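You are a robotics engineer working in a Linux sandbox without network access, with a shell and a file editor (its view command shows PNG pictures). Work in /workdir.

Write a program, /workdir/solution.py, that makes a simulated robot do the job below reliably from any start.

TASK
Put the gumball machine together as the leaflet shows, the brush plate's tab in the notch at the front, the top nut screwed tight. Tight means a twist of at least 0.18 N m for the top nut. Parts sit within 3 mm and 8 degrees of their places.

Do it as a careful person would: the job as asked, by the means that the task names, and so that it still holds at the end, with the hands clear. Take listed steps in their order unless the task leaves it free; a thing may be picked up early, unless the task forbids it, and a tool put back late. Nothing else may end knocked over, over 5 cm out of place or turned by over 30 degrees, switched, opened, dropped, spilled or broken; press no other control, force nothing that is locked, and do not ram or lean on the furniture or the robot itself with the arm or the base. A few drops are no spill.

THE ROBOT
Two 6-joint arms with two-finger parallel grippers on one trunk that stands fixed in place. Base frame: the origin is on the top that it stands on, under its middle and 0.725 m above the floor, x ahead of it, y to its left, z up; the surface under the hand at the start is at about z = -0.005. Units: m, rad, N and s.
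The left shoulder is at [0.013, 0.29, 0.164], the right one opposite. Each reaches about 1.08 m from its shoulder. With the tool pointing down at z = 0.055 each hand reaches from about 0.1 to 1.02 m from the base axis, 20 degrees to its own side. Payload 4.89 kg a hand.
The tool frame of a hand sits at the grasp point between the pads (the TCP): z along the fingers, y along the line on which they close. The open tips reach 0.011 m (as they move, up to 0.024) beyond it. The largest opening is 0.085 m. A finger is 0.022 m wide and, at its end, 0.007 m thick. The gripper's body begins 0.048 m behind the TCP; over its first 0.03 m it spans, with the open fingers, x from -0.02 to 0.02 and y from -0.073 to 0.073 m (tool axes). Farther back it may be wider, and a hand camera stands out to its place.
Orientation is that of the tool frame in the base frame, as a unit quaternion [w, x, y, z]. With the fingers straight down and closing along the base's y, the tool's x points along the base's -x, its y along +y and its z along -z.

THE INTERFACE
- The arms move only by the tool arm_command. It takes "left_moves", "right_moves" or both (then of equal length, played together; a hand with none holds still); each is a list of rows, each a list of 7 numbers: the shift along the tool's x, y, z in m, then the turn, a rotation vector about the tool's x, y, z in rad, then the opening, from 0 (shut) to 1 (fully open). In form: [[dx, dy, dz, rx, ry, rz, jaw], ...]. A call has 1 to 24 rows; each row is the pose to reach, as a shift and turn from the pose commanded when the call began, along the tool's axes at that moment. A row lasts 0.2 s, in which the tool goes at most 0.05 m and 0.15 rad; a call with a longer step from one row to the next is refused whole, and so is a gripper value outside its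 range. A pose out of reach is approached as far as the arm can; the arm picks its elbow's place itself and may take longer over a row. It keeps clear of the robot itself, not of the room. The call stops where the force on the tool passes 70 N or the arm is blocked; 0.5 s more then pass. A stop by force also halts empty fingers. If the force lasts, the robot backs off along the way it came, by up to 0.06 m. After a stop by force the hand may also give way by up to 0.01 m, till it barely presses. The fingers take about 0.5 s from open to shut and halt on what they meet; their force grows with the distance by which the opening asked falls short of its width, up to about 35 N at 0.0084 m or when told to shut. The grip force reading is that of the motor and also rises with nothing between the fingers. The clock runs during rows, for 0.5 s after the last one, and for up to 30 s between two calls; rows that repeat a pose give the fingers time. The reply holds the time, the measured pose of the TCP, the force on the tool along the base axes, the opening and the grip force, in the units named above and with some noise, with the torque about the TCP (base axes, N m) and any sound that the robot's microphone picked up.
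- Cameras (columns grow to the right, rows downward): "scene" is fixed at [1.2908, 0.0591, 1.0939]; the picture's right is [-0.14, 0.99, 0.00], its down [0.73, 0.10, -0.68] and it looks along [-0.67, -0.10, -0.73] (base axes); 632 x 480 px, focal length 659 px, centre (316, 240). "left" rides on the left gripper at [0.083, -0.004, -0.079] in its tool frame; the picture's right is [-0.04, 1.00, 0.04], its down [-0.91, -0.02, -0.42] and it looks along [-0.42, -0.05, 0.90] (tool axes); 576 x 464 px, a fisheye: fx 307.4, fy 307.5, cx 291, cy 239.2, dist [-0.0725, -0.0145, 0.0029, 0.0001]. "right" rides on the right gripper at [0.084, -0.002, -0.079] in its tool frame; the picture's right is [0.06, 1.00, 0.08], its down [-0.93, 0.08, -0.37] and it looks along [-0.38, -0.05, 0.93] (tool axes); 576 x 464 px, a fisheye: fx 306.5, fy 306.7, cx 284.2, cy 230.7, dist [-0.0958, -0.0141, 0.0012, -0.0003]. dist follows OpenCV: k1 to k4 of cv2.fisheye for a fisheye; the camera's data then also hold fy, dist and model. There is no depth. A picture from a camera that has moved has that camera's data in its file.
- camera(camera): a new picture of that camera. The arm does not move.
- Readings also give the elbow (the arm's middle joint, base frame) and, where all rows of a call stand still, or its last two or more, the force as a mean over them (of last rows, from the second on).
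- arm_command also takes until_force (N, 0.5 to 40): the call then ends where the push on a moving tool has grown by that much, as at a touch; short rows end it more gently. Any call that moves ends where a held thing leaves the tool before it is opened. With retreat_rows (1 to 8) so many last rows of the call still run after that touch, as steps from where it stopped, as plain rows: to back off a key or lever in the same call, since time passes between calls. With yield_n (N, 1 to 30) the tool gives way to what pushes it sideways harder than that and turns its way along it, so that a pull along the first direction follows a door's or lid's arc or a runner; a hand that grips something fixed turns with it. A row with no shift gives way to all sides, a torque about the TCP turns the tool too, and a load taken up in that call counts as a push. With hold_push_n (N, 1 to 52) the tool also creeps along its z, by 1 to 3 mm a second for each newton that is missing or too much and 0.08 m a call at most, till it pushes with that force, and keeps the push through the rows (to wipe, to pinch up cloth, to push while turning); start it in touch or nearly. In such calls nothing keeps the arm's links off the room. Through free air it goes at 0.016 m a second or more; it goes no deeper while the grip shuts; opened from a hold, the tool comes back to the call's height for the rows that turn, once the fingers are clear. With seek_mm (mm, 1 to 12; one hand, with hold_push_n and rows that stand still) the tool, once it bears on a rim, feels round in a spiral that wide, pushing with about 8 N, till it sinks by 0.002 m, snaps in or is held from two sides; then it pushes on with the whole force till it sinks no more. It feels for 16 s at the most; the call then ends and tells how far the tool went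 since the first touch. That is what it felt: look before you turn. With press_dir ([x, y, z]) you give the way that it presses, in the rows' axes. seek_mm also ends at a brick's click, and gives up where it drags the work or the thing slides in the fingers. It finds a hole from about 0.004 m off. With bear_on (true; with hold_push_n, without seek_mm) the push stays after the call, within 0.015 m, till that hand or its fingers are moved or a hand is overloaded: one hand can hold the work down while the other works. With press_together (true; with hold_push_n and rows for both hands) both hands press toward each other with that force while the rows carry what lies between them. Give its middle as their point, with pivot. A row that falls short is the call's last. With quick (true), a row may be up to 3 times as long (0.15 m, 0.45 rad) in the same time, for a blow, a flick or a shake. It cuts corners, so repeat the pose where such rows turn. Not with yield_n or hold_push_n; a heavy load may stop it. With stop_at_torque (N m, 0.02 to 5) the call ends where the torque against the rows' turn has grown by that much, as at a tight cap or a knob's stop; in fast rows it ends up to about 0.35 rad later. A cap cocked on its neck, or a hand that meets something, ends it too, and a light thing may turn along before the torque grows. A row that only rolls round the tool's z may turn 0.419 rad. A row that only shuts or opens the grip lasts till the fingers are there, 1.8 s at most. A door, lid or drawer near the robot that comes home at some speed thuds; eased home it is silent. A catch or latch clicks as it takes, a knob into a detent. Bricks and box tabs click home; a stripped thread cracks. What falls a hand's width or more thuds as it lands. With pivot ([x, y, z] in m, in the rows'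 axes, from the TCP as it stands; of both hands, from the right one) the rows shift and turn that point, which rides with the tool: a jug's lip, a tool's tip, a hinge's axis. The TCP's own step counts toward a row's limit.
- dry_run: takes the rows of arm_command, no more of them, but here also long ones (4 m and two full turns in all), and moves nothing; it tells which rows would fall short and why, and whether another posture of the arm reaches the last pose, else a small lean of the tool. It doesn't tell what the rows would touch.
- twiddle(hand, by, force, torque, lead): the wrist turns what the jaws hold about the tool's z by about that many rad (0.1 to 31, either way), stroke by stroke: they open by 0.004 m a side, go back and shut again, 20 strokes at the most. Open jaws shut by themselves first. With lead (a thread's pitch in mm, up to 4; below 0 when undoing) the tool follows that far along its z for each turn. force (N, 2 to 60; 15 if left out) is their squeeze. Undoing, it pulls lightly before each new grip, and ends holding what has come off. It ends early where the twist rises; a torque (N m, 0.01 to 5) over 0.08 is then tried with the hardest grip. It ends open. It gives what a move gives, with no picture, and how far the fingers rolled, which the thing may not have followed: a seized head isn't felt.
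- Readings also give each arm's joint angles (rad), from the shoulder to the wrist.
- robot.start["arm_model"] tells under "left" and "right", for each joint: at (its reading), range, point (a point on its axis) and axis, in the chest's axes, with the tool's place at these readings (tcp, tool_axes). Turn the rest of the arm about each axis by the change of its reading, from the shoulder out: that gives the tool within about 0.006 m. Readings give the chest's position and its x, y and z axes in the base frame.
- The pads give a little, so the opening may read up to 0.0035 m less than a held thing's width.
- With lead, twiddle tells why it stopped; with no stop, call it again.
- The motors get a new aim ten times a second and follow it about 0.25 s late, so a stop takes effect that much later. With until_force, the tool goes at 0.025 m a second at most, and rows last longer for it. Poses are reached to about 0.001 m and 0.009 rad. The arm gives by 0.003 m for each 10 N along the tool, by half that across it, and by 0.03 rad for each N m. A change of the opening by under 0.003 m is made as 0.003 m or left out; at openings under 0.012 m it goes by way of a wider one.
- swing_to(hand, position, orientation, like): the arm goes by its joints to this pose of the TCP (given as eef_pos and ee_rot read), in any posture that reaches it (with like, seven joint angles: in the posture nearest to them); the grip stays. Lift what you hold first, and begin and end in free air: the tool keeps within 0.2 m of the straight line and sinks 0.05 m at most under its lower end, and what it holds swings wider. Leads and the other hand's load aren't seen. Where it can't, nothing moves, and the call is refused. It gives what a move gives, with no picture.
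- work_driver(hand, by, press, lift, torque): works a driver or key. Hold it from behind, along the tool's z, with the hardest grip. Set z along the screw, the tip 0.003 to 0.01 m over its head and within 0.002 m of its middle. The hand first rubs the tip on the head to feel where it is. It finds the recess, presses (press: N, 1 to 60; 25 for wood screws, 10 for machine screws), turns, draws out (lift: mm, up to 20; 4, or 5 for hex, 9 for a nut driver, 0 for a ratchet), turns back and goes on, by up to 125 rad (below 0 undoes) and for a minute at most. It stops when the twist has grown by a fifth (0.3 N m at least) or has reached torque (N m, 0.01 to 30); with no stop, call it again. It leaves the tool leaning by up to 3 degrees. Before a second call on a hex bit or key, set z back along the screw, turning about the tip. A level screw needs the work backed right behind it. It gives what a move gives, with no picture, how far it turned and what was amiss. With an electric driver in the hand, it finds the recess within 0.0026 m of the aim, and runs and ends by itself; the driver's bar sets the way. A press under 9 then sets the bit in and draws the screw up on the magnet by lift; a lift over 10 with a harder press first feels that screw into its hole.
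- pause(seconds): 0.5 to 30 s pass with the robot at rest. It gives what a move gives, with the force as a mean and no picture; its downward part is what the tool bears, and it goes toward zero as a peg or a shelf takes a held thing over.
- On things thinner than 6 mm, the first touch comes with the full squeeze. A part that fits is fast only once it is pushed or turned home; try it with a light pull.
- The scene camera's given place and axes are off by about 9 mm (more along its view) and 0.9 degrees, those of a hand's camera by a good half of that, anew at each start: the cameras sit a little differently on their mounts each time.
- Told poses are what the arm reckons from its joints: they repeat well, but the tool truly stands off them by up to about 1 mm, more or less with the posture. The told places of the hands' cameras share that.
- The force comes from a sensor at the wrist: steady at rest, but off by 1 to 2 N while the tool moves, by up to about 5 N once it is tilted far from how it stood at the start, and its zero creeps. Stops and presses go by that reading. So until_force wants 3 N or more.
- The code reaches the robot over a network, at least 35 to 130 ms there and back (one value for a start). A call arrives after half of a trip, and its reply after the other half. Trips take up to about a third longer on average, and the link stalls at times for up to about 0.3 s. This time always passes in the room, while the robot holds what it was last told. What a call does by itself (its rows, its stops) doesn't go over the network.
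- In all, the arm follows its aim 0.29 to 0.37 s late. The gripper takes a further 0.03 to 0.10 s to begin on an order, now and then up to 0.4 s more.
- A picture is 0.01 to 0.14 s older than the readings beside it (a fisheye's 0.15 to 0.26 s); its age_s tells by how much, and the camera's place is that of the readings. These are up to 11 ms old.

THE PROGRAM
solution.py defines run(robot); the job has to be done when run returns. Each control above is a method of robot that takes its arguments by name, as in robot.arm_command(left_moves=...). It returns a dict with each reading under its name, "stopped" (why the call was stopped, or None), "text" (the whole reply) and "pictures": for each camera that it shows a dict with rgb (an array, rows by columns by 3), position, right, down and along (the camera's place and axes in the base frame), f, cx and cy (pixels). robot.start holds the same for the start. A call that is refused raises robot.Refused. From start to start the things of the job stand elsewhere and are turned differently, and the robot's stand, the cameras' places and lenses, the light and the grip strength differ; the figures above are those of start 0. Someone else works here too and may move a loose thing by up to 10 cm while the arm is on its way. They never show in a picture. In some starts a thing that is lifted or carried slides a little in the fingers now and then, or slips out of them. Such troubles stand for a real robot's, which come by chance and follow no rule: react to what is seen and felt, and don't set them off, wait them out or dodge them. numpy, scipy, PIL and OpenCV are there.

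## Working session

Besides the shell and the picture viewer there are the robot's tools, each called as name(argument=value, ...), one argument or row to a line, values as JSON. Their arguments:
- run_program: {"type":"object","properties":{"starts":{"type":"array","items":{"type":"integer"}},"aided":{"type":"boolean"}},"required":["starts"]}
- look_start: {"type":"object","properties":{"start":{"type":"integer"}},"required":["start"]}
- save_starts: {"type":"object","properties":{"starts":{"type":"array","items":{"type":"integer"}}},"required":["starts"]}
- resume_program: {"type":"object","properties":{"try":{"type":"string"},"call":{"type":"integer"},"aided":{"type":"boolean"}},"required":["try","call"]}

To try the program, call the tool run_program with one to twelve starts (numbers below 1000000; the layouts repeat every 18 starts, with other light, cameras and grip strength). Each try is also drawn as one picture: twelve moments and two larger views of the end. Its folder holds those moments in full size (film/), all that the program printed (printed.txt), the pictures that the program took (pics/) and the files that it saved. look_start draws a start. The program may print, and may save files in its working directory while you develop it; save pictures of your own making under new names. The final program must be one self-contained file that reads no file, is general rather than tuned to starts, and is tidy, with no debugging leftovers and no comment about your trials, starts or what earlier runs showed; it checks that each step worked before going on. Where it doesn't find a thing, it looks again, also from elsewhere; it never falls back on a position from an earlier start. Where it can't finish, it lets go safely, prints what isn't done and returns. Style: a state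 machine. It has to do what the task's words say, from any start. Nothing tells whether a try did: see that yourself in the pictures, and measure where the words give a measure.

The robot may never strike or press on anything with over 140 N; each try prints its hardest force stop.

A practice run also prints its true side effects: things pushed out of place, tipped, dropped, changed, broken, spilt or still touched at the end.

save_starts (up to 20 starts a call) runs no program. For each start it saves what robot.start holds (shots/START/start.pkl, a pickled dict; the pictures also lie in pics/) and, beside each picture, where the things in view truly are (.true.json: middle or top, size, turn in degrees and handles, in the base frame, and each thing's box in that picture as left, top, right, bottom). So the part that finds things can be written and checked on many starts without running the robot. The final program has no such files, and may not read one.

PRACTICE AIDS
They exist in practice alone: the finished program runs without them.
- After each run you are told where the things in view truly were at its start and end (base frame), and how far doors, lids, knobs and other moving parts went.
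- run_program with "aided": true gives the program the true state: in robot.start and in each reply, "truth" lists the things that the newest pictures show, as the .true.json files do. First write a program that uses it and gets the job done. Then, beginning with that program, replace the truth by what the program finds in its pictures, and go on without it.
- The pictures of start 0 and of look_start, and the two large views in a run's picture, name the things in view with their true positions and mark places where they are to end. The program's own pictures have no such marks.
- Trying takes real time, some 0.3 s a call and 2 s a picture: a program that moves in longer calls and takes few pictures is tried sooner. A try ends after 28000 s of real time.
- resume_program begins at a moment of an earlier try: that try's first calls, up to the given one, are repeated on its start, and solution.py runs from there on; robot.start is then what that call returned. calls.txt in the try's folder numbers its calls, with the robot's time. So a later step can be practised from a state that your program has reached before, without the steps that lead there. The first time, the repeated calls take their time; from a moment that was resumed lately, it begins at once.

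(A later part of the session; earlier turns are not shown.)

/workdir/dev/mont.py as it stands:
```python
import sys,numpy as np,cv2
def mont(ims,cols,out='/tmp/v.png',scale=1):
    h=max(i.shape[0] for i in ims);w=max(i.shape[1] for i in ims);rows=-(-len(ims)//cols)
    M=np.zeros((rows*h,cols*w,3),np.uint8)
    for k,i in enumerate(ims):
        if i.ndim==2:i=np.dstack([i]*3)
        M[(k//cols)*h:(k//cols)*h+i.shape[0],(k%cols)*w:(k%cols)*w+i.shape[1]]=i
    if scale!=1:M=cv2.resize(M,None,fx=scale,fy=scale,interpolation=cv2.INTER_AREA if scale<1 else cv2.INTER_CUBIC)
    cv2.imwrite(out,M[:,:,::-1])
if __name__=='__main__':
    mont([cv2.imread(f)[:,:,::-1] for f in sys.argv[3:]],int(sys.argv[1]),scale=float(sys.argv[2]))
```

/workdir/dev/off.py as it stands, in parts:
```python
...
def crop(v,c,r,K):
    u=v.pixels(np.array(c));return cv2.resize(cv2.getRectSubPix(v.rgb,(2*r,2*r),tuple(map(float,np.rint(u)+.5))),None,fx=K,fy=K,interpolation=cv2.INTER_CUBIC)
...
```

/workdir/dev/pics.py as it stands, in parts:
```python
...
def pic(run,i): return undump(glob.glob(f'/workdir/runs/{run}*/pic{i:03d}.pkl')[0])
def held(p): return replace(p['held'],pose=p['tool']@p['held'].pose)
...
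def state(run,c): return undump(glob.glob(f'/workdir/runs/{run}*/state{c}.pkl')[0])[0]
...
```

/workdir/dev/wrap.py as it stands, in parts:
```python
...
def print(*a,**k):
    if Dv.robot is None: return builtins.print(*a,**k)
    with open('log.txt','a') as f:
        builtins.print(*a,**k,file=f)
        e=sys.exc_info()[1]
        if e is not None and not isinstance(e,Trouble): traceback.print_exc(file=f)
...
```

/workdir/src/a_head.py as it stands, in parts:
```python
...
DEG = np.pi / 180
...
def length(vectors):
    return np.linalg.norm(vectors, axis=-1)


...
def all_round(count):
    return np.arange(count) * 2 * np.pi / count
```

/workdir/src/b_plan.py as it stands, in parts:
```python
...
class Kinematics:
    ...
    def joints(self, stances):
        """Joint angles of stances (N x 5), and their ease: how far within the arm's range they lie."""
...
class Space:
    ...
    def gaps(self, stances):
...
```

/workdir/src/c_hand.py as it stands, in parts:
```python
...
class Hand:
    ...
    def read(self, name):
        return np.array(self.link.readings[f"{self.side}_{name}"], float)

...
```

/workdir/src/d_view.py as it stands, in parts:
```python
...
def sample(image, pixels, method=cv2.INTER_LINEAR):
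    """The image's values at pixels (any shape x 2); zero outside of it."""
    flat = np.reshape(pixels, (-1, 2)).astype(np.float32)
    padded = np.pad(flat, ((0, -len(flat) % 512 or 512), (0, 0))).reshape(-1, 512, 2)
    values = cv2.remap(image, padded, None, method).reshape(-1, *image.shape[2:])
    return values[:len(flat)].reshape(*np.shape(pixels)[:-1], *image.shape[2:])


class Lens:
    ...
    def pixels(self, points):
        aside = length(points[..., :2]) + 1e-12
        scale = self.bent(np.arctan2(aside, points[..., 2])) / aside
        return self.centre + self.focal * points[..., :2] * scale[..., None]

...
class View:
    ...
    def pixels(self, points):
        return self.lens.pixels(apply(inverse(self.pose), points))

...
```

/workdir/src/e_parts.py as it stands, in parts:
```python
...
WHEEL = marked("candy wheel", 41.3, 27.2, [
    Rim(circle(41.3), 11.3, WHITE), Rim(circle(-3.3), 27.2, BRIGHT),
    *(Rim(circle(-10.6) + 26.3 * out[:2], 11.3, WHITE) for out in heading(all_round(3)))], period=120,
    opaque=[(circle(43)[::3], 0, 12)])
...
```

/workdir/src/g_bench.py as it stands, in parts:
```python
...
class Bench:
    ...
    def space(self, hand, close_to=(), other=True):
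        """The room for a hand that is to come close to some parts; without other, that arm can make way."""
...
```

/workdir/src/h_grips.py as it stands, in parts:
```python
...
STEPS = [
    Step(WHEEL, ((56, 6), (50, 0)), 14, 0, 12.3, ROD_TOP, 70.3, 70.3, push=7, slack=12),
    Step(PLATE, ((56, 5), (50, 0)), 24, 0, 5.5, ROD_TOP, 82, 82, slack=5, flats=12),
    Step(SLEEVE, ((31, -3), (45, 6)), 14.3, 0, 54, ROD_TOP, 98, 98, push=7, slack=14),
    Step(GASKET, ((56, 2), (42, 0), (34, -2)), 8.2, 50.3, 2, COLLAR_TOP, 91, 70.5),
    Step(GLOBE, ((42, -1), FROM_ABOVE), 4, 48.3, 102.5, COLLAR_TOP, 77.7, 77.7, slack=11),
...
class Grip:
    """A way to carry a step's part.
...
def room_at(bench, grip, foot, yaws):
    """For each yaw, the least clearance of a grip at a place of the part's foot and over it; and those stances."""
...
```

```bash
cd /workdir; cat src/f_find.py; cat dev/pics.py; cat dev/ed.py; cat dev/brief.sh
```

```text
# ---------------------------------------------------------------------------------------------
# The search for things on the table
# ---------------------------------------------------------------------------------------------

MAP_CORNER, MAP_CELL, MAP_SHAPE = np.array([-0.3, -1.2]), 0.003, (500, 800)


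def votes(view, part, scale, table):
    """A map of the table: each edge in the view votes for the place where the part's mark would touch it."""
    image = view.smooth @ np.float32(part.mark.shade[:3])
    slopes = [np.int16(cv2.Sobel(image, -1, *order)) for order in ((1, 0), (0, 1))]
    rows, columns = np.nonzero(cv2.Canny(*slopes, 10, 16, L2gradient=True) * view.clear)
    pixels, outward = np.column_stack([columns, rows]), -unit(np.dstack(slopes)[rows, columns])
    rays = view.rays(pixels)
    normals = unit(np.cross(view.rays(pixels + outward @ QUARTER_TURN), rays))
    starts = view.eye - scale * part.mark.support(normals)
    distances = (table - starts[:, 2]) / np.minimum(rays[:, 2], -0.01)
    cells = (starts[:, :2] + distances[:, None] * rays[:, :2] - MAP_CORNER) / MAP_CELL
    on_table = sample(view.table, pixels + 4 * outward, cv2.INTER_NEAREST) > 0
    weights = distances * np.where(on_table | (part is BASE), 1, 0.15)
    return np.histogram2d(*cells.T, MAP_SHAPE, [(-0.5, size - 0.5) for size in MAP_SHAPE], weights=weights)[0]


def likely_places(views, part, scale, table):
    """Places where the part may stand, the likeliest first."""
    tally = np.float32(sum(votes(view, part, scale, table) for view in views))
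    width = 1 + part.radius / 70
    tally = cv2.GaussianBlur(tally, (0, 0), width) - cv2.GaussianBlur(tally, (0, 0), 4 * width)
    peaks = np.argwhere((tally == cv2.dilate(tally, np.ones((9, 9)))) & (tally > 0.1 * tally.max()))
    return at_height(MAP_CORNER + MAP_CELL * peaks[np.argsort(-tally[tuple(peaks.T)])], table)


def share_of(views, points, mask):
    """The share of the points, over all views that have them in sight, at which a view's mask is set."""
    hits = sights = 0
    for view in views:
        pixels = view.pixels(points)
        clear = sample(view.clear, pixels, cv2.INTER_NEAREST) > 0
        hits, sights = hits + np.sum(sample(mask(view), pixels, cv2.INTER_NEAREST)[clear] > 0), sights + clear.sum()
    return hits / max(sights, 1)


def resting(part, place, yaw, scale):
    """The part as it stands or lies at a place on the table."""
    tipped = frame(scale * MM * np.array([-part.height / 2, 0, part.lying]), rotation((0, np.pi / 2, 0)))
    return Thing(part, upright(place, yaw) @ (tipped if part.lying else frame()), scale)


def merit(thing, views):
    """How sure it is that the thing is there: its edges agree, and bare table lies round it."""
    place = thing.middle - thing.part.middle_height * thing.scale * MM * UP

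    def share(radius, height, mask):
        return share_of(views, place + at_height(circle(radius), height) * thing.scale * MM, mask)

    bare = share(thing.part.radius + 10, 0, lambda view: view.table)
    coloured = thing.part is not LID or share(35, 14, lambda view: view.red) > 0.4
    return coloured * thing.agreement * min(1, 0.3 + 1.6 * bare) * min(1, thing.seen + 0.3)


def nearest_views(views, thing):
    return sorted((view for view in views if thing.outline(view)[3] > 0.5),
                  key=lambda view: length(view.eye - thing.position))[:5]


def search(views, part, scale, table, allowed, loose=False):
    """The part on the table, at a place that is allowed, or None. With loose, scale and table are guesses."""
    freedom = on_the_level(part, 0.005 * loose, 0.05 * loose)
    best, least = None, 0.45 if part.lying else 0.5
    for place in list(filter(allowed, likely_places(views, part, scale, table)))[:10]:
        things = [resting(part, place, yaw * DEG, scale) for yaw in np.arange(0, part.period or 1, 6)]
        nearest = nearest_views(views, things[0])
        if len(nearest) > 1 or (nearest and length(nearest[0].eye - place) < 0.45):
            thing = max(things, key=lambda thing: thing.promise(nearest[:3], 0.003)).fitted(nearest, freedom, 0.005)
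            if merit(thing, nearest) > least:
                best, least = thing, merit(thing, nearest)
    return best


@dataclass
class Leaflet:
    """A sheet that leans over a foot sheet: x, y, the azimuth that it faces, and its width."""
    x: float
    y: float
    facing: float
    width: float
    table: float = -0.005

    FRONT = np.array([0.229, 0, 0])                             # in widths; both sheets begin here
    SHEETS = np.array([(-0.364, 0, 0.632), (-0.458, 0, 0)])

    def placed(self, points):
        return apply(upright((self.x, self.y, self.table), self.facing), self.width * np.array(points))

    def corners(self, margin=0.0):
        """The corners of both sheets (2 x 4 x 3, in widths), grown by a margin."""
        grown = margin / self.width
        return np.array([[self.FRONT + far * sheet + (2 * far - 1) * grown * unit(sheet) + (0, side * (0.5 + grown), 0)
                          for far, side in ((0, -1), (0, 1), (1, 1), (1, -1))] for sheet in self.SHEETS])

    def border(self, margin):
        corners = self.corners(margin)
        return np.linspace(corners, np.roll(corners, 1, 1), 9, axis=1)[:, 1:-1].reshape(2, -1, 3)

    def planes(self):
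        slopes = np.array([0, 30, 60, 90, 120, 145, 171.5])[:, None] * DEG
        normals = np.concatenate([np.cos(slopes) * heading(self.facing) + np.sin(slopes) * UP,
                                  heading(self.facing + np.array([-1, 1]) * np.pi / 2)])
        return np.column_stack([normals, np.max(self.placed(self.corners()) @ normals.T, (0, 1))])

    def contrast(self, views, margin):
        """How much more like paper the views look just inside of its outline than just outside."""
        inside, outside = (self.placed(self.border(side * margin)).reshape(-1, 3) for side in (-1, 1))
        eyes = np.array([view.eye for view in views])[:, None]
        rays, free = outside - eyes, True
        for corners in self.placed(self.corners()):
            sides = np.cross(corners - eyes, np.roll(corners, 1, 0) - eyes) @ rays.transpose(0, 2, 1)
            free = free & (np.abs(np.sign(sides).sum(1)) < 4)
        total, count = 0, 20
        for view, chosen in zip(views, free):
            pixels = view.pixels([inside[chosen], outside[chosen]])
            clear = sample(view.clear, pixels, cv2.INTER_NEAREST).all(0)
            total, count = total + np.sum((1, -1) @ sample(view.paper, pixels)[:, clear]), count + clear.sum()
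        return total / count


def find_leaflets(views):
    cell = 0.02
    grid = MAP_CORNER - 0.2 + cell * np.moveaxis(np.indices((85, 140)), 0, -1)
    layers = []
    for height in np.arange(-0.04, 0.33, cell):
        pixels = [view.pixels(np.insert(grid, 2, height, -1)) for view in views]
        clear = np.array([sample(view.clear, at, cv2.INTER_NEAREST) for view, at in zip(views, pixels)])
        paper = np.array([sample(view.paper, at) for view, at in zip(views, pixels)])
        layers.append((np.sum(clear * paper, 0) / (clear.sum(0) + 0.5)) ** 2)
    templates = [Leaflet(0, 0, facing, 0.42) for facing in all_round(48)]
    scores = np.array([sum(-side * np.roll(layers[z + 2], (-x, -y), (0, 1)) for side in (-1, 1)
                           for x, y, z in np.rint(leaflet.placed(leaflet.border(0.035 * side)[0]) / cell).astype(int))
                       for leaflet in templates])
    peaks = np.argwhere(scores == ndimage.maximum_filter(scores, 7, mode="wrap"))
    fits = []
    for turn, row, column in peaks[np.argsort(-scores[tuple(peaks.T)])[:10]]:
        values = np.array([*grid[row, column], templates[turn].facing, 0.42])
        for margin in (0.025, 0.01):
            fit = optimize.minimize(
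                lambda values: -Leaflet(*values).contrast(views, margin), values, method="Nelder-Mead",
                options=dict(initial_simplex=values + margin * np.eye(5, 4, -1) * [1, 1, 4, 1], maxfev=70))
            values = fit.x
        leaflet = Leaflet(*values)
        face = leaflet.placed([leaflet.border(-margin)[0] for margin in np.linspace(0.02, 0.12, 8)])
        fits.append((-fit.fun * min(1, share_of(views, face, lambda view: view.ink) / 0.1), leaflet))
    leaflets = []
    for score, leaflet in sorted(fits, key=lambda fit: -fit[0]):
        if score > 0.3 and all(np.hypot(leaflet.x - other.x, leaflet.y - other.y) > 0.3 for other in leaflets):
            leaflets.append(replace(leaflet, width=leaflet.width - 0.007))      # white sheets bloom
    return leaflets
exec(open('/workdir/dev/off.py').read())
exec(open('/workdir/dev/wrap.py').read())
def pic(run,i): return undump(glob.glob(f'/workdir/runs/{run}*/pic{i:03d}.pkl')[0])
def held(p): return replace(p['held'],pose=p['tool']@p['held'].pose)
def show(run,I,cols=3,scale=.8): mont([pic(run,i)['view'].rgb for i in I],cols,scale=scale)
if len(sys.argv)>2 and sys.argv[0].endswith('pics.py'):
    if os.path.exists('/tmp/v.png'): os.remove('/tmp/v.png')
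    show(sys.argv[1],[int(a) for a in sys.argv[2:]])
def state(run,c): return undump(glob.glob(f'/workdir/runs/{run}*/state{c}.pkl')[0])[0]
def sideview(p,h=(60,110),r=70,res=.2,g=5,c=None):
    v=p['view'];b=p['things'][BASE];s=p['scale'];c=b.position if c is None else c;a=azimuth(v.eye-c)
    return plane(dict(rgb=v.rgb),c,s*heading(a+np.pi/2),s*UP,(-r,r),h,res,.8,g,v.pixels)
def edit(f,*pairs):
    s=open('/workdir/src/'+f).read()
    for a,b in pairs:
        assert s.count(a)==1,(f,a,s.count(a))
        s=s.replace(a,b)
    open('/workdir/src/'+f,'w').write(s)
def between(f,a,b,new):
    s=open('/workdir/src/'+f).read();i=s.index(a);j=s.index(b,i) if b else len(s)
    open('/workdir/src/'+f,'w').write(s[:i]+new+s[j:])
#!/bin/bash
# troubles of runs
for d in /workdir/runs/$1*; do echo "== $d"; grep -n -E '^[A-Z_]+:|^the |^not |SLID|  ! |Traceback|Error' $d/log.txt | cut -c1-150 | head -${2:-25}; done
```

```bash
cd /workdir; grep -n "" runs/041_start82/log.txt | sed -n '/ 6 CHOOSE/,$p' | cut -c1-190 | head -70
```

```text
196:[call 370 t 757 real 956] 6 CHOOSE
197:    grip right (0, -11) 0 yaws 38 375 room 31 
198:[call 370 t 757 real 956] 6 APPROACH
199:    fit top nut pic 103 agree 0.20 seen 1.00 shift [ -0.5 -11.2   0. ] yaw 0.0 true-est [-0. -5.  1.] tall -1
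200:the top nut is not where it was
201:    find top nut pic 103 ('0.96', 0.0, array([0.4674, 0.0365, 0.0117]), array([0., 0., 1.]), 'true-est [-0. -1.  1.] tall -1')
202:    find top nut pic 105 ('0.80', 0.0, array([0.4672, 0.0365, 0.0117]), array([0., 0., 1.]), 'true-est [-0. -0.  1.] tall -1')
203:[call 377 t 772 real 971] 6 CHOOSE
204:    grip right (0, -11) 0 yaws 38 375 room 32 
205:[call 377 t 772 real 971] 6 APPROACH
206:    fit top nut pic 106 agree 1.00 seen 1.00 shift [ 0.3 -0.1  0. ] yaw 0.0 true-est [-1. -0.  1.] tall -1
207:    fit top nut pic 107 agree 0.96 seen 1.00 shift [-0.  -0.1  0. ] yaw 0.0 true-est [-0. -0.  1.] tall -1
208:[call 382 t 781 real 980] 6 GRASP
209:    fit top nut pic 108 agree 0.84 seen 0.73 shift [0.  0.3 0. ] yaw 0.0 true-est [-0. -1.  1.] tall -1
210:    SLID pic 109 agree 0.85 free 0.95 slide [0.9 0.4 4.5] turn [-3.1  1.1  0. ] true-est [ 1. -1.  1.] tall +1
211:[call 390 t 791 real 991] 6 CARRY
212:    route [[0.47, 0.04, 0.03, 0.66], [0.47, 0.04, 0.16, 0.66], [0.48, -0.11, 0.16, 0.26], [0.48, -0.11, 0.29, 0.26], [0.62, -0.16, 0.29, 0.26]]
213:    ! 391 heard: thud
214:    ! 391 stopped in row 7 (right hand): the held thing left the tool; the commanded pose is now the measured one
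215:CARRY: the top nut slipped out of the fingers
216:[call 391 t 794 real 995] 6 RECOVER
217:[call 395 t 799 real 999] 6 SEEK
218:    fit base pic 111 agree 0.39 seen 2.00 shift [ 0.6 -0.5  0. ] yaw -0.3 true-est [-1.  0.  1.] tall -1 yaw -0
219:    find top nut pic 111 False
220:    find top nut pic 111 False
221:    find top nut pic 112 ('0.60', 0.0, array([ 0.5282, -0.0142,  0.0117]), array([0., 0., 1.]), 'true-est [-6.  1.  1.] tall -1')
222:    find top nut pic 114 False
223:    find top nut pic 114 False
224:    find top nut pic 115 False
225:    find top nut pic 116 False
226:    find top nut pic 117 False
227:    find top nut pic 118 False
228:    find top nut pic 119 False
229:    find top nut pic 120 False
230:    find top nut pic 121 False
231:    find top nut pic 122 ('0.53', 0.0, array([0.9638, 0.1692, 0.0117]), array([0., 0., 1.]), 'true-est [-442. -182.    1.] tall -1')
232:    find top nut pic 124 ('0.51', 0.0, array([ 0.7113, -0.1237,  0.0117]), array([0., 0., 1.]), 'true-est [-189.  111.    1.] tall -1')
233:[call 429 t 874 real 1075] 6 CHOOSE
234:CHOOSE: no hand can take the top nut to the machine
235:    grip right (0, -11) 0 yaws 38 375 room 32 
236:[call 429 t 874 real 1076] 6 RECOVER
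237:[call 429 t 874 real 1076] 6 SEEK
238:    fit base pic 126 agree 0.40 seen 2.00 shift [-0.3  0.5  0. ] yaw -0.4 true-est [-1. -0.  1.] tall -1 yaw 0
239:    find top nut pic 126 ('0.78', 0.0, array([ 0.5241, -0.0168,  0.0117]), array([0., 0., 1.]), 'true-est [-2.  4.  1.] tall -1')
240:    find top nut pic 126 ('0.78', 0.0, array([ 0.5241, -0.0168,  0.0117]), array([0., 0., 1.]), 'true-est [-2.  4.  1.] tall -1')
241:    find top nut pic 128 ('0.59', 0.0, array([ 0.5181, -0.015 ,  0.0117]), array([0., 0., 1.]), 'true-est [4. 2. 1.] tall -1')
242:[call 439 t 902 real 1100] 6 CHOOSE
243:    grip left (0, -11) 0 yaws 338 690 room 35 
244:[call 439 t 902 real 1100] 6 APPROACH
245:    fit top nut pic 129 agree 0.66 seen 1.00 shift [-0.9  3.5  0. ] yaw 0.0 true-est [ 5. -2.  1.] tall -1
246:    fit top nut pic 130 agree 0.50 seen 1.00 shift [-2.8  1.8  0. ] yaw 0.0 true-est [ 8. -3.  1.] tall -1
247:[call 444 t 913 real 1109] 6 GRASP
248:    fit top nut pic 131 agree 0.31 seen 0.81 shift [-1.3  2.3  0. ] yaw 0.0 true-est [ 9. -6.  1.] tall -1
249:    SLID pic 132 agree 0.33 free 0.56 slide [ 6.  -0.  -3.1] turn [ 2.  10.  -0.4] true-est [14. -8. -2.] tall -0
250:[call 452 t 923 real 1119] 6 CARRY
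251:    route [[0.51, -0.0, 0.04, -0.4], [0.51, -0.0, 0.16, -0.4], [0.54, -0.04, 0.16, -0.52], [0.54, -0.04, 0.29, -0.52], [0.62, -0.16, 0.29, -0.52]]
252:[call 454 t 932 real 1131] 6 AIM
253:    SLID pic 133 agree 0.40 free 0.50 slide [-2.8 -0.5  0.5] turn [-0.  0.  0.] true-est [ 8. -5.  7.] tall +5
254:    fit lid pic 135 agree 0.74 seen 2.00 shift [-0.9 -0.7  1.1] yaw 0.0 true-est [ 1.  0. -0.] tall -0
255:    hold pic 136 agree 0.38 free 0.48 slide [-0.9 -0.2  0.2] turn [0. 0. 0.] true-est [ 7. -6.  6.] tall +6
256:[call 461 t 940 real 1142] 6 LOWER
257:    hold pic 137 agree 0.37 free 0.50 slide [ 0.4  0.1 -0.1] turn [0. 0. 0.] true-est [ 7. -6.  6.] tall +6
258:    feel True h 223.4 df [-0.1 -0.4  0.7]
259:[call 465 t 945 real 1149] 6 SCREW
260:    feel False h 227.6 df [-1.3  0.7 -3.5]
261:SCREW: the top nut did not catch its thread
262:[call 468 t 956 real 1183] 6 RETRY
263:[call 469 t 958 real 1185] 6 AIM
264:    hold pic 138 agree 0.35 free 0.45 slide [-0.1 -0.3  0. ] turn [-0. -0.  0.] true-est [-9. -3.  6.] tall +5
265:    fit lid pic 140 agree 0.77 seen 2.00 shift [0.5 0.4 1. ] yaw 0.0 true-est [ 0. -0.  0.] tall -0
```

```bash
cd /workdir; cat dev/off.py; cat > /tmp/a.py <<'E'
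exec(open('/workdir/dev/pics.py').read())
ims=[]
for i in (106,107,108,112,113,114,126,128,129,130,131,132):
    p=pic('041_start82',i);v=p['view']
    c=np.array([0.4672,0.0365,0.012]) if i<110 else np.array([0.522,-0.013,0.012])
    if i==132: c=held(p).middle
    ims.append(crop(v,c,40,4))
mont(ims,4,scale=1)
E
rm -f /tmp/v.png; python /tmp/a.py
```

```text
import pickle,sys,glob,time,os;sys.path.insert(0,'/workdir/dev')
from mont import *
for f in sorted(glob.glob('/workdir/src/*.py')): exec(compile(open(f).read(),f,'exec'))
np.set_printoptions(precision=4,suppress=True,linewidth=170)
def toolpose(p,h=None):
    r=p['readings'];h=h or p['cam'];return frame(r[h+'_eef_pos'],Rotation.from_quat(np.roll(r[h+'_ee_rot'],-1)).as_matrix())
def load(run,verbose=True):
    D=pickle.load(open(glob.glob(f'/workdir/runs/{run}*/log.pkl')[0],'rb'))
    D['lens']={c:Lens(p) for c,p in D['start']['pictures'].items() if c!='scene'}
    D['V']=[View(p,D['lens'][p['cam']]) if p['cam']!='scene' else None for p in D['log']]
    for cam in('left','right'):
        I=[i for i,p in enumerate(D['log']) if p['cam']==cam and p['tag'] in('start','around')];V=[D['V'][i] for i in I]
        for v in V: v.clear[cv2.blur(v.rgb.max(2),(5,5))<35]=0
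        n=calibrate_aim(V);m=calibrate_place(V,inverse(toolpose(D['log'][I[0]]))@V[0].told,D['log'][I[1]]['readings'][cam+'_width'])
        c=V[0].lens.correction
        if verbose: print(cam,n,m,c[:3,3]*1e3,rotation_vector(c[:3,:3])/DEG)
    return D
from cam0 import plane
def side(D,i,c,ur,vr,res,g=5,gam=.8):
    v=D['V'][i];c=np.array(c,float);a=azimuth(v.eye-c)
    print(i,'elev %.0f dist %.3f'%(np.degrees(np.arcsin(unit(v.eye-c)[2])),length(v.eye-c)))
    return plane(D['log'][i],c,heading(a+np.pi/2),UP,ur,vr,res,gam,g,v.pixels)
def top(D,i,c,a,r,res,g=5,gam=.8):
    return plane(D['log'][i],c,heading(np.array(a)),heading(np.array(a+np.pi/2)),(-r,r),(-r,r),res,gam,g,D['V'][i].pixels)
def crop(v,c,r,K):
    u=v.pixels(np.array(c));return cv2.resize(cv2.getRectSubPix(v.rgb,(2*r,2*r),tuple(map(float,np.rint(u)+.5))),None,fx=K,fy=K,interpolation=cv2.INTER_CUBIC)
def cached(run):
    """load with calibration cached"""
    d=glob.glob(f'/workdir/runs/{run}*/log.pkl')[0];f=d.replace('log.pkl','cal.pkl')
    if not os.path.exists(f):
        D=load(run);pickle.dump({c:l.correction for c,l in D['lens'].items()},open(f,'wb'));return D
    D=pickle.load(open(d,'rb'));D['lens']={c:Lens(p) for c,p in D['start']['pictures'].items() if c!='scene'}
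    for c,m in pickle.load(open(f,'rb')).items():
        if c!='scene': D['lens'][c].correction=m
    D['V']=[View(p,D['lens'][p['cam']]) if p['cam']!='scene' else None for p in D['log']];return D
AROUND=[os.path.basename(d) for d in sorted(glob.glob('/workdir/runs/009_*')+glob.glob('/workdir/runs/010_*'))]
import json,re
TRUTH=json.load(open('/workdir/dev/truth.json'))
def truth(run): return TRUTH[str(int(re.search(r'start(\d+)',glob.glob(f'/workdir/runs/{run}*')[0])[1])%18)]
def true_scale(run): return truth(run)['globe']['size'][0]/.134
def plot(x,Y,title='',step=2,w=300,h=200):
    im=np.full((h,w,3),255,np.uint8);Y=np.reshape(Y,(len(x),-1));lo,hi=Y.min(),Y.max();X=lambda x_:(x_-x[0])/(x[-1]-x[0])*(w-10)+5
    for t in np.arange(np.ceil(x[0]/step)*step,x[-1],step): cv2.line(im,(int(X(t)),14),(int(X(t)),h-12),(215,215,215));cv2.putText(im,'%g'%t,(int(X(t))-7,h-2),0,.33,(0,0,0))
    for j in range(Y.shape[1]): cv2.polylines(im,[np.c_[X(x),h-14-(Y[:,j]-lo)/(hi-lo+1e-9)*(h-30)].astype(np.int32)],False,[(255,0,0),(0,160,0),(0,0,255),(0,0,0)][j%4],1,cv2.LINE_AA)
    cv2.putText(im,f'{title} [{lo:.0f},{hi:.0f}]',(4,11),0,.4,(0,0,0));return im
NAMES={'candy wheel':WHEEL,'brush plate':PLATE,'rod sleeve':SLEEVE,'gasket':GASKET,'globe':GLOBE,'gumball machine lid':LID,'top nut':NUT,'gumball machine base':BASE}
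def true_thing(run,name):
    t=truth(run)[name];k=true_scale(run);a=(t['yaw']-90)*DEG;c=np.array(t['centre'])-{'brush plate':.0165,'gumball machine base':.0063}.get(name,0)*k*heading(np.array(a));c[2]=t['foot_top_z'][0]
    return Thing(NAMES[name],upright(c,a),k)
class FakeLink: pass
def masked(run):
    D=cached(run);R=FakeLink();R.start=D['start'];B=Bench(R)
    for h in B.hands: h.lens=D['lens'][h.side]
    for i,p in enumerate(D['log']):
        B.link.readings=p['readings']
        if p['cam']!='scene': D['V'][i]=B.view(B.hands[p['cam']=='right'],p)
    for c in('left','right'): calibrate_colour([v for p,v in zip(D['log'],D['V']) if p['cam']==c and p['tag'] in('start','around')])
    D['HV']=[v for p,v in zip(D['log'],D['V']) if p['cam']!='scene' and p['tag'] in('start','around')];D['B']=B;return D
def overlay(v,ths,r=None,size=380):
    ths=ths if isinstance(ths,list) else [ths];P=np.concatenate([t.outline(v)[1] for t in ths]);c=np.rint((P.min(0)+P.max(0))/2) if len(P) else np.array([288,232]);r=r or (int(np.ptp(P,axis=0).max()/2+8) if len(P) else 200);K=size/(2*r)
    im=cv2.resize(cv2.getRectSubPix(v.rgb,(2*r,2*r),tuple(map(float,c+.5))),(size,size),interpolation=cv2.INTER_CUBIC)
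    for t in ths:
        e,px,nr,_=t.outline(v)
        if not len(px): continue
        fo,st=nearest_edges(v,px,nr,e.shades,1.5)
        for p,s in zip(px,st): cv2.circle(im,tuple(np.rint(((p-c-.5+r)*K-.5)*8).astype(int).tolist()),8,(0,255,255) if s>3 else (255,0,255),-1,cv2.LINE_AA,3)
    return im
```

View /tmp/v.png

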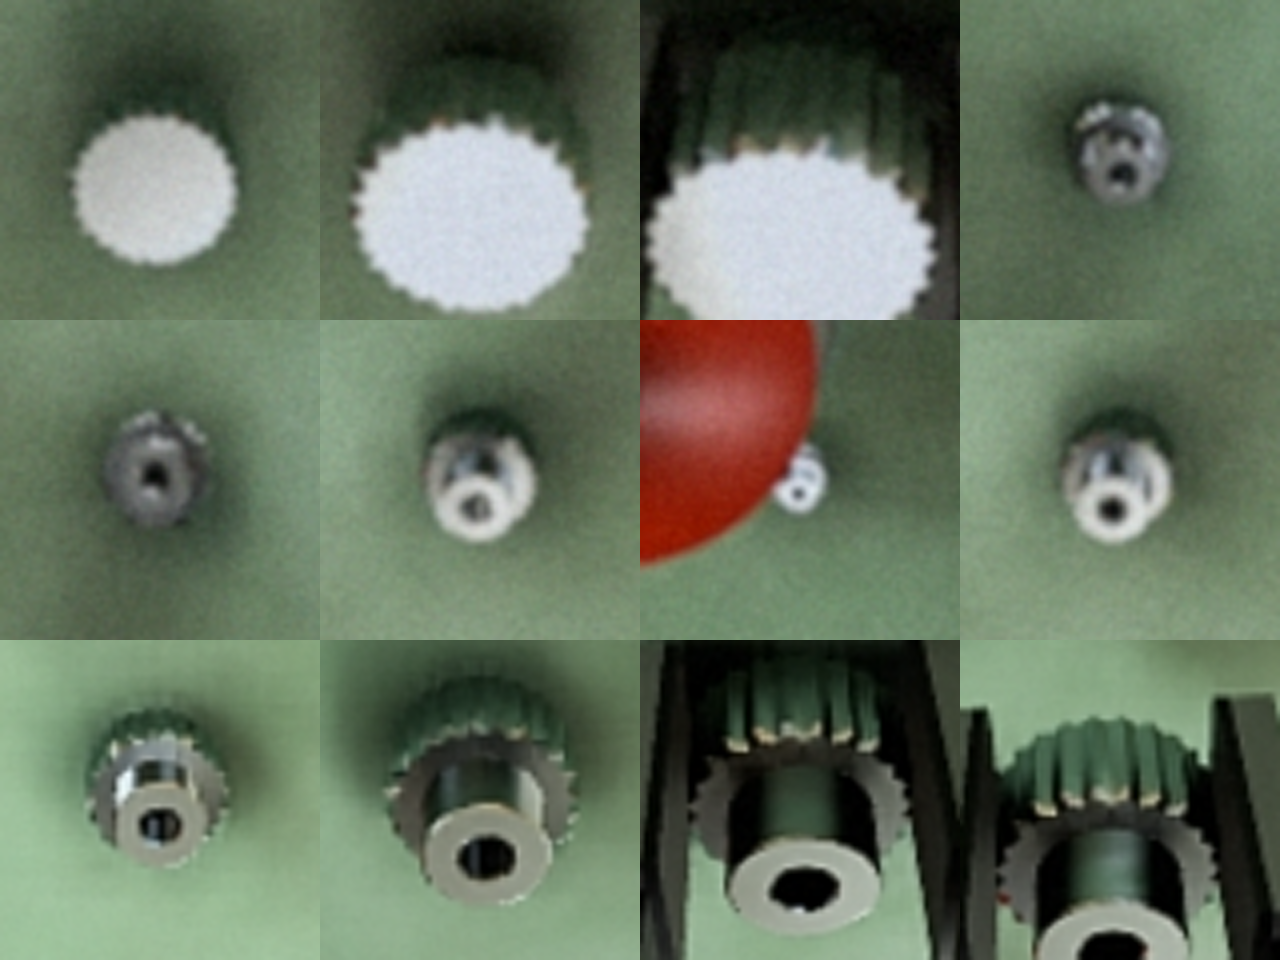

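```bash
cd /workdir; cat src/d_view.py | sed -n 1,200p; cat > /tmp/a.py <<'E'
exec(open('/workdir/dev/pics.py').read())
ims=[];c=np.array([0.502,-0.098,0.008])
n=len(glob.glob('/workdir/runs/041_start58/pic*.pkl'));print(n)
for i in range(74,n):
    p=pic('041_start58',i);v=p['view'];u=v.pixels(c[None])
    d=length(v.eye-c)
    if sample(v.clear,u,cv2.INTER_NEAREST)[0] and d<.42 and len(ims)<15: ims.append(crop(v,c,64,2));print(i,'%.2f'%d,end='; ')
mont(ims,5,scale=1)
E
rm -f /tmp/v.png; python /tmp/a.py
```

```text
# ---------------------------------------------------------------------------------------------
# Pictures
# ---------------------------------------------------------------------------------------------

def told_pose(picture):
    axes = np.column_stack([picture["right"], picture["down"], picture["along"]])
    return frame(picture["position"], Rotation.from_matrix(axes).as_matrix())


def sample(image, pixels, method=cv2.INTER_LINEAR):
    """The image's values at pixels (any shape x 2); zero outside of it."""
    flat = np.reshape(pixels, (-1, 2)).astype(np.float32)
    padded = np.pad(flat, ((0, -len(flat) % 512 or 512), (0, 0))).reshape(-1, 512, 2)
    values = cv2.remap(image, padded, None, method).reshape(-1, *image.shape[2:])
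    return values[:len(flat)].reshape(*np.shape(pixels)[:-1], *image.shape[2:])


class Lens:
    """A hand camera's fisheye optics, the correction to the pose that is told for it, and its colours."""

    def __init__(self, picture):
        self.focal = np.array([picture["f"], picture["fy"]])
        self.centre = np.array([picture["cx"], picture["cy"]])
        self.terms = np.append(picture["dist"][::-1], 1)
        self.correction = np.eye(4)
        self.table_tone = self.table_green = None
        height, width = picture["rgb"].shape[:2]
        self.all_rays = self.rays(np.stack(np.meshgrid(np.arange(width), np.arange(height)), -1))

    def bent(self, angle):
        angle = np.minimum(angle, 1.4)
        return angle * np.polyval(self.terms, angle ** 2)

    def pixels(self, points):
        aside = length(points[..., :2]) + 1e-12
        scale = self.bent(np.arctan2(aside, points[..., 2])) / aside
        return self.centre + self.focal * points[..., :2] * scale[..., None]

    def rays(self, pixels):
        flat = (pixels - self.centre) / self.focal
        angles = np.linspace(0, 1.4, 1000)
        angle = np.interp(length(flat), np.maximum.accumulate(self.bent(angles)), angles)[..., None]
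        return np.concatenate([unit(flat) * np.sin(angle), np.cos(angle)], -1)


class View:
    """One picture, with the place that it was taken from; balls and solids cover what blocks the sight."""

    def __init__(self, picture, lens, balls=np.zeros((0, 4)), solids=()):
        self.rgb, self.lens, self.told = np.ascontiguousarray(picture["rgb"], np.uint8), lens, told_pose(picture)
        self.smooth = cv2.GaussianBlur(self.rgb.astype(np.float32), (0, 0), 0.8)
        self.balls, self.solids = balls, list(solids)
        self.clear = self.unblocked()

    @property
    def pose(self):
        return self.told @ self.lens.correction

    @property
    def eye(self):
        return self.pose[:3, 3]

    def pixels(self, points):
        return self.lens.pixels(apply(inverse(self.pose), points))

    def rays(self, pixels):
        return self.lens.rays(np.asarray(pixels, float)) @ self.pose[:3, :3].T

    @cached_property
    def tones(self):
        """For each pixel, on a log scale: how green, how warm and how bright it is."""
        logs = np.log(cv2.GaussianBlur(self.smooth, (0, 0), 1) + 8)
        return logs @ np.float32([[-0.5, 0.5, 0.33], [1, 0, 0.34], [-0.5, -0.5, 0.33]])

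    @cached_property
    def table(self):
        """Which pixels have the colour of the table."""
        green, warm, _ = np.moveaxis(self.tones - self.lens.table_tone, -1, 0)
        return np.uint8((green > -0.5 * self.lens.table_green)
                        & (np.abs(warm) < 0.04 + 0.35 * (green + self.lens.table_green)))

    @cached_property
    def paper(self):
        """How much each pixel looks like a part of a white sheet, from 0 to 1."""
        green, warm, bright = np.moveaxis(self.tones - self.lens.table_tone, -1, 0)
        white = np.clip(1 + 2 * bright, 0, 1) * np.clip(-4 * green / self.lens.table_green - 1.7, 0, 1)
        white = cv2.morphologyEx(np.float32(white * (np.abs(warm - 0.05) < 0.11)), cv2.MORPH_OPEN, np.ones((3, 3)))
        return cv2.morphologyEx(white, cv2.MORPH_CLOSE, cv2.getStructuringElement(cv2.MORPH_ELLIPSE, (21, 21)))

    @cached_property
    def ink(self):
        return np.uint8(cv2.morphologyEx(self.tones[..., 2], cv2.MORPH_BLACKHAT, np.ones((11, 11))) * self.paper > 0.2)

    @cached_property
    def red(self):
        return np.uint8(self.smooth[..., 0] > 1.5 * self.smooth[..., 1] + 5)

    def unblocked(self):
        """Which pixels have a free sight."""
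        centres = apply(inverse(self.pose), self.balls[:, :3])
        limits = np.sqrt(np.maximum(1 - (self.balls[:, 3] / length(centres)) ** 2, 0))
        clear = np.all(self.lens.all_rays[2::4, 2::4] @ unit(centres).T < limits, -1)
        clear = cv2.resize(np.uint8(clear), self.rgb.shape[1::-1]) * (self.lens.all_rays[..., 2] > np.cos(1.07))
        for corners in self.solids:
            between = np.linspace(corners[:, None], corners[None], 4).reshape(-1, 3)
            cv2.fillConvexPoly(clear, cv2.convexHull(np.int32(np.rint(self.pixels(between)))), 0)
        return clear

    def without(self, solids):
        """The same view, but blind for what these solids cover."""
        view = copy.copy(self)
        view.solids = self.solids + list(solids)
        view.clear = view.unblocked()
        return view


def least_squares(residuals, guess, spread, tolerance, rounds=4):
    """Gauss-Newton with Cauchy weights; spread tells how far from zero each unknown may lie."""
    values = np.array(guess, float)
    for _ in range(rounds):
        errors = residuals(values)
        slopes = np.column_stack([(residuals(values + step) - errors) / 1e-6
                                  for step in 1e-6 * np.eye(len(values))])
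        weighted = slopes.T / (tolerance ** 2 + errors ** 2)
        values -= np.linalg.solve(weighted @ slopes + np.diag(spread ** -2.0),
                                  weighted @ errors + values / spread ** 2)
    return values


def small_pose(values):
    return frame(values[:3], rotation(values[3:6]))


# A shade weighs red, green and blue. At an edge it falls outward; with ANY, each change counts.
# With a fourth number of 1, a thin line of that shade is meant instead of an edge.
ANY, BRIGHT, DARK = (0, 0, 0, 0), (0.4, 0.4, 0.4, 0), (-0.4, -0.4, -0.4, 0)
RED, BLUE, YELLOW, WHITE = (0.3, -0.45, 0.15, 0), (-0.3, -0.15, 0.45, 0), (0.5, 0, -0.5, 0), (0.4, 0, 0.4, 0)
SHADOW, NOT_GREEN, GLASS = (0, -1.5, 0, 0), (1, -1.8, 1, 0), (1.6, -2.4, 1.8, 0)
DARK_LINE, PALE_LINE = (0, -1.5, 0, 1), (0, 0.5, 0.5, 1)


@dataclass
class Edges:
    """Samples of an outline: points, directions along it and out of the thing, and shades."""
    points: np.ndarray
    along: np.ndarray
    outward: np.ndarray
    shades: np.ndarray

    def __post_init__(self):
        for name, values in vars(self).items():
            setattr(self, name, np.broadcast_to(values, (len(self.points), np.shape(values)[-1])))

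    def __add__(self, other):
        return Edges(*map(np.concatenate, zip(vars(self).values(), vars(other).values())))

    def __getitem__(self, chosen):
        return Edges(*(values[chosen] for values in vars(self).values()))

    def seen(self, view, pose):
        """Their pixels, and their outward normals in the picture, with the thing at that pose."""
        pixels, ahead, outside = view.pixels(apply(pose, [
            self.points, self.points + 0.1 * MM * self.along, self.points + 0.1 * MM * self.outward]))
        normals = unit(ahead - pixels) @ QUARTER_TURN
        return pixels, normals * np.sign(np.sum(normals * (outside - pixels), -1, keepdims=True))


def joined(edges):
    return sum(edges[1:], edges[0])


def straight_edge(first, last, outward, shade, count):
    return Edges(np.linspace(first, last, count + 2)[1:-1], unit(np.subtract(last, first)), outward, shade)


def edge_strength(view, pixels, normals, shades):
    """How much the picture looks like these edges or lines at these pixels."""
    def colours(offset):
        return sample(view.smooth, pixels + offset * normals)

    change = colours(-0.75) - colours(0.75)
    if shades[..., 3].any():
        change = np.where(shades[..., 3:], colours(0) - (colours(-2) + colours(2)) / 2, change)
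    weights = shades[..., :3]
    strength = np.where(weights.any(-1), np.sum(change * weights, -1), 0.7 * length(change))
    return strength * sample(view.clear, pixels, cv2.INTER_NEAREST)


def nearest_edges(view, pixels, normals, shades, reach):
    """The places of the edges within reach along the normals, and their strengths (0: none)."""
    steps = np.arange(-reach, reach + 0.1, 0.5)
    spots = pixels[:, None] + steps[:, None] * normals[:, None]
    strength = edge_strength(view, spots, normals[:, None], shades[:, None])
    before, middle, after = strength[:, :-2], strength[:, 1:-1], strength[:, 2:]
    peaks = np.where((middle >= before) & (middle > after) & (before > 0) & (after > 0), middle, 0)
    best = np.arange(len(pixels)), np.argmax(peaks / (1 + (steps[1:-1] / reach) ** 2), 1)
    fine = 0.25 * (before - after)[best] / np.minimum((before - 2 * middle + after)[best], -1e-6)
    return spots[:, 1:-1][best] + np.clip(fine, -0.5, 0.5)[:, None] * normals, peaks[best]

175
74 0.41; 78 0.36; 80 0.37; 86 0.35; 88 0.36; 89 0.38; 90 0.40; 96 0.39; 100 0.33; 101 0.33; 103 0.36; 108 0.41; 110 0.38; 116 0.39; 117 0.42; 
```

View /tmp/v.png

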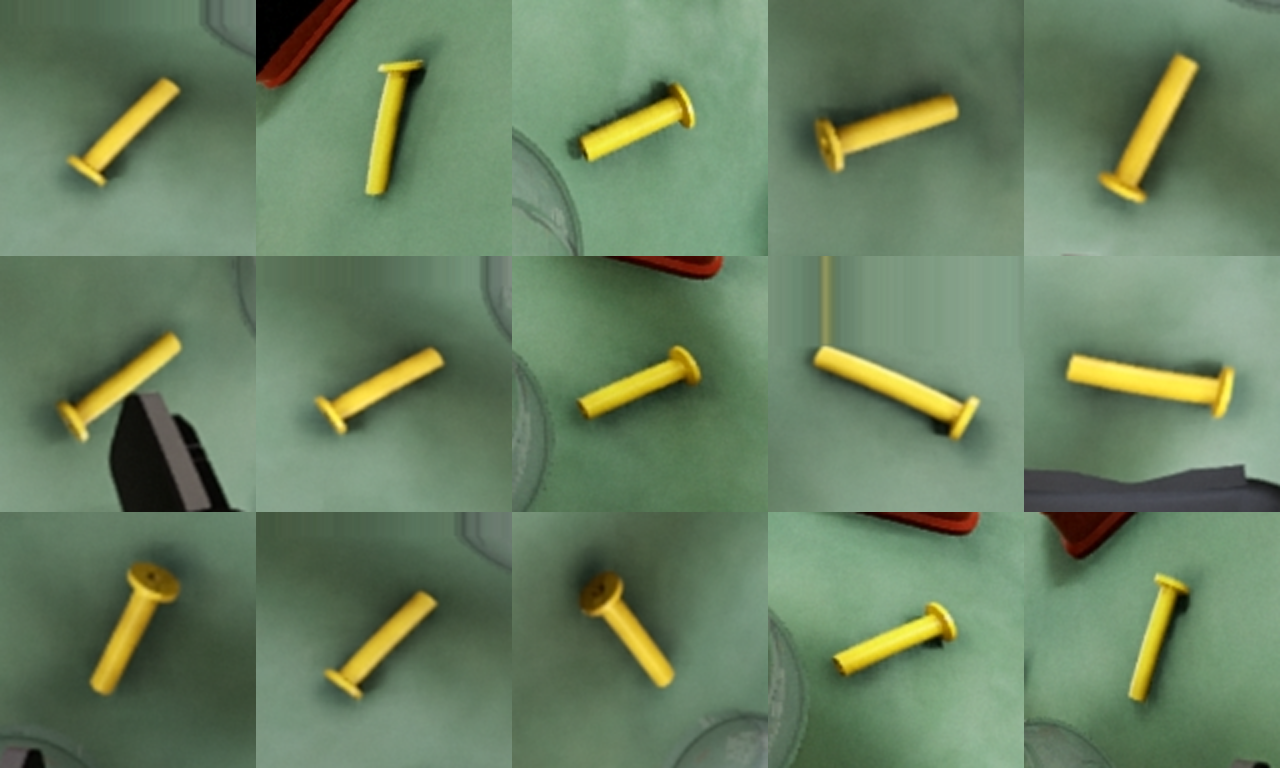

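```bash
cd /workdir; grep -h -A12 PRESS runs/041_start8[0-9]/log.txt | grep -E 'feel' | awk '{printf "%s:%s ", $4, $NF} NR%12==0{print ""}'; cat > /tmp/a.py <<'E'
exec(open('/workdir/dev/pics.py').read())
j=state('041_start83',31);b=j.bench
for p,t in b.things.items(): print(p.name,t.position)
print(b.leaflets,b.scale)
st=STEPS[0];foot=b.things[WHEEL].position
for h in b.hands:
  for lean in (-45,-35,-25,-15,-7,0,7,15,21,27,32,36,42,48,56):
    g=Grip(h,st,(lean,-11*np.cos(lean*DEG)),0);y=all_round(360)
    r,S=room_at(b,g,foot,y);i=np.argmax(r)
    sp=b.space(h,[WHEEL],other=False);G=sp.gaps(S[:,i])
    print(h.side,lean,i,'%.1f'%(r[i]*1e3),G.argmin(1),(G.min(1)*1e3).round(1),h.arm.joints(S[:,i])[1],h.arm.joints(S[:,i])[0][0].round(2))
print(b.hands[1].arm.limits.T)
E
python /tmp/a.py; ls runs/041_start83/film | head -3; ls runs | grep -E 'start(11|29|47|65|83|119)$'
```

```text
89.6:0.3] 81.7:5.3] 79.0:] 79.5:1.5] 79.0:2.2] 79.5:1.5] 78.9:] 91.9:4.1] 83.8:4.7] 80.4:17.1] 80.2:1.8] 89.4:0.1] 
80.0:] 80.0:2.4] 79.8:0.9] 80.5:1.6] 79.8:1.3] 80.2:2.3] 89.3:0.5] 81.0:4.3] 80.7:1.6] 80.7:0.9] 80.7:2.1] 80.5:2.4] 
80.7:1.3] 91.0:3.9] 84.4:8.8] 81.3:15.7] 80.6:21.8] 81.0:] 89.5:-0.3] 80.6:2.4] 81.0:1.3] 80.9:0.7] 80.8:1.4] 81.0:1.4] 
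88.7:0.1] 80.6:3.4] 80.6:1.1] 80.8:1.4] 80.7:1.4] 81.0:1.2] 80.5:1.5] 90.4:1.1] 89.2:2.7] 82.3:8.4] 80.3:19.1] 80.1:1.3] 
80.8:1.5] 89.8:-0.7] 80.5:0.7] 80.4:1.5] 80.4:1.8] 80.3:2.2] 80.6:1.1] 80.5:2.7] 89.1:0.1] 79.9:0.6] 78.5:1.8] 77.8:1.3] 
78.8:1.8] 77.8:1.1] 78.9:2.3] 89.3:-0.1] 79.8:3.3] 80.5:1.6] 79.6:] 80.4:1.8] 79.3:1.4] 80.5:1.3] 89.7:2.4] 83.1:7.7] 
79.4:17.3] 78.5:1.8] 79.4:] 78.9:1.2] 79.2:1.6] 78.9:1.4] 90.7:4.7] 83.3:5.7] 80.0:] 79.3:1.1] 80.1:1.3] 79.5:1.7] 
79.9:3.2] 79.4:2.5] base [ 0.5921 -0.249  -0.003 ]
candy wheel [ 0.7858 -0.3887 -0.003 ]
lid [ 0.5395 -0.4475 -0.003 ]
gasket [ 0.5831 -0.5789 -0.003 ]
globe [ 0.6233  0.0935 -0.003 ]
rod sleeve [ 0.6791 -0.4487 -0.003 ]
brush plate [ 0.7054 -0.1443 -0.003 ]
top nut [ 0.6201 -0.1391 -0.003 ]
[Leaflet(x=np.float64(0.31691269024999347), y=np.float64(0.5140136602597098), facing=np.float64(6.1633363933514556), width=np.float64(0.42681062705000505), table=np.float64(-0.0030399406187138715)), Leaflet(x=np.float64(0.28583557692967887), y=np.float64(-0.44166471794224016), facing=np.float64(0.09601975332630544), width=np.float64(0.432530179725364), table=np.float64(-0.0030399406187138715))] 1.093802212032685
left -45 0 -300.0 [34 34] [-18.7 -15.1] [-0.3 -0.3] [0.85 1.59 0.   2.17 2.13 0.67]
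left -35 0 -300.0 [35 35] [-21.5  -4.2] [-0.3 -0.3] [0.82 1.54 0.   1.99 2.   0.72]
left -25 0 -300.0 [35 35] [-21.6  17. ] [-0.3 -0.3] [0.79 1.5  0.   1.82 1.88 0.74]
left -15 0 -300.0 [37 37] [-34.9  30.1] [-0.3 -0.3] [0.76 1.48 0.   1.67 1.75 0.74]
left -7 0 -300.0 [37 37] [-41.7  36. ] [-0.3 -0.3] [0.74 1.46 0.   1.56 1.65 0.73]
left 0 0 -300.0 [37 38] [-31.9  37.8] [-0.3 -0.3] [0.72 1.46 0.   1.46 1.57 0.72]
left 7 0 -300.0 [37 38] [-17.7  39.9] [-0.3 -0.3] [0.7  1.45 0.   1.36 1.49 0.69]
left 15 0 -300.0 [37 38] [-1.9 41.9] [-0.3 -0.3] [0.68 1.45 0.   1.24 1.41 0.66]
left 21 0 -300.0 [37 38] [ 9.2 43.4] [-0.3 -0.3] [0.66 1.45 0.   1.16 1.35 0.63]
left 27 0 -300.0 [37 38] [19.7 44.9] [-0.3 -0.3] [0.65 1.45 0.   1.07 1.29 0.59]
left 32 0 -300.0 [37 38] [28.1 46.6] [-0.3 -0.3] [0.64 1.46 0.   0.99 1.25 0.56]
left 36 0 -300.0 [37 38] [34.5 48.1] [-0.3 -0.3] [0.63 1.46 0.   0.93 1.22 0.53]
left 42 0 -300.0 [37 38] [43.2 51.2] [-0.3 -0.3] [0.62 1.47 0.   0.84 1.17 0.49]
left 48 130 -126.9 [36 37] [-39.2  -6.1] [-0.0994 -0.1269] [0.68 1.53 0.2  2.55 1.43 3.01]
left 56 119 -39.0 [30 36] [-39.   32.2] [0.0107 0.0587] [0.63 1.52 0.31 2.76 1.21 2.89]
right -45 335 -14.0 [11 38] [-14.    6.6] [0.4905 0.4905] [-0.04  0.73  1.89  3.37  1.85  0.29]
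right -35 337 -6.1 [11 10] [-6.1 22.9] [0.5173 0.5173] [-0.07  0.67  1.84  3.1   1.76  0.27]
right -25 322 -2.7 [11 10] [-2.7 21.4] [0.5712 0.5712] [-0.05  0.66  1.7   2.73  1.82  0.56]
right -15 333 -5.8 [11 10] [-5.8 14.6] [0.5939 0.5939] [-0.11  0.66  1.62  2.53  1.66  0.35]
right -7 330 -11.5 [11 10] [-11.5   6.2] [0.6265 0.6265] [-0.12  0.69  1.51  2.31  1.62  0.4 ]
right 0 0 -18.6 [11 10] [-18.6  -3. ] [0.654 0.654] [-0.14  0.72  1.4   2.13  1.57 -0.14]
right 7 150 -11.5 [11 10] [-11.5   6.2] [0.2387 0.2387] [-0.12  0.69  1.51  2.31  1.62 -2.75]
right 15 153 -5.8 [11 10] [-5.8 14.6] [0.1941 0.1941] [-0.11  0.66  1.62  2.53  1.66 -2.79]
right 21 157 -3.6 [11 10] [-3.6 19.1] [0.1219 0.1219] [-0.1   0.64  1.71  2.7   1.68 -2.86]
right 27 141 -2.5 [11 10] [-2.5 22.3] [0.4264 0.4264] [-0.04  0.67  1.71  2.77  1.84 -2.56]
right 32 145 -3.1 [11 36] [-3.1 13.4] [0.3448 0.3448] [-0.04  0.68  1.77  2.93  1.86 -2.64]
right 36 148 -5.0 [11 37] [-5.   8.8] [0.2805 0.2805] [-0.03  0.69  1.81  3.06  1.87 -2.7 ]
right 42 150 -9.6 [11 37] [-9.6 -1.4] [0.2276 0.2276] [-0.02  0.72  1.86  3.24  1.9  -2.76]
right 48 105 -15.4 [12 36] [-15.4  -5.4] [0.0714 0.0714] [ 0.13  0.83  1.5   2.48  2.4  -1.77]
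right 56 162 -32.0 [11 10] [-32.    7.2] [-0.0176 -0.0176] [-0.07  0.83  1.95  3.74  1.77 -3.  ]
[[-2.8971 -1.5881  0.1049 -1.0819 -2.8971 -2.9843]
 [ 2.8971  1.8848  2.7923  4.6947  2.8971  2.9843]]
00_0s.png
01_6s.png
02_15s.png
010_start119
041_start83
```

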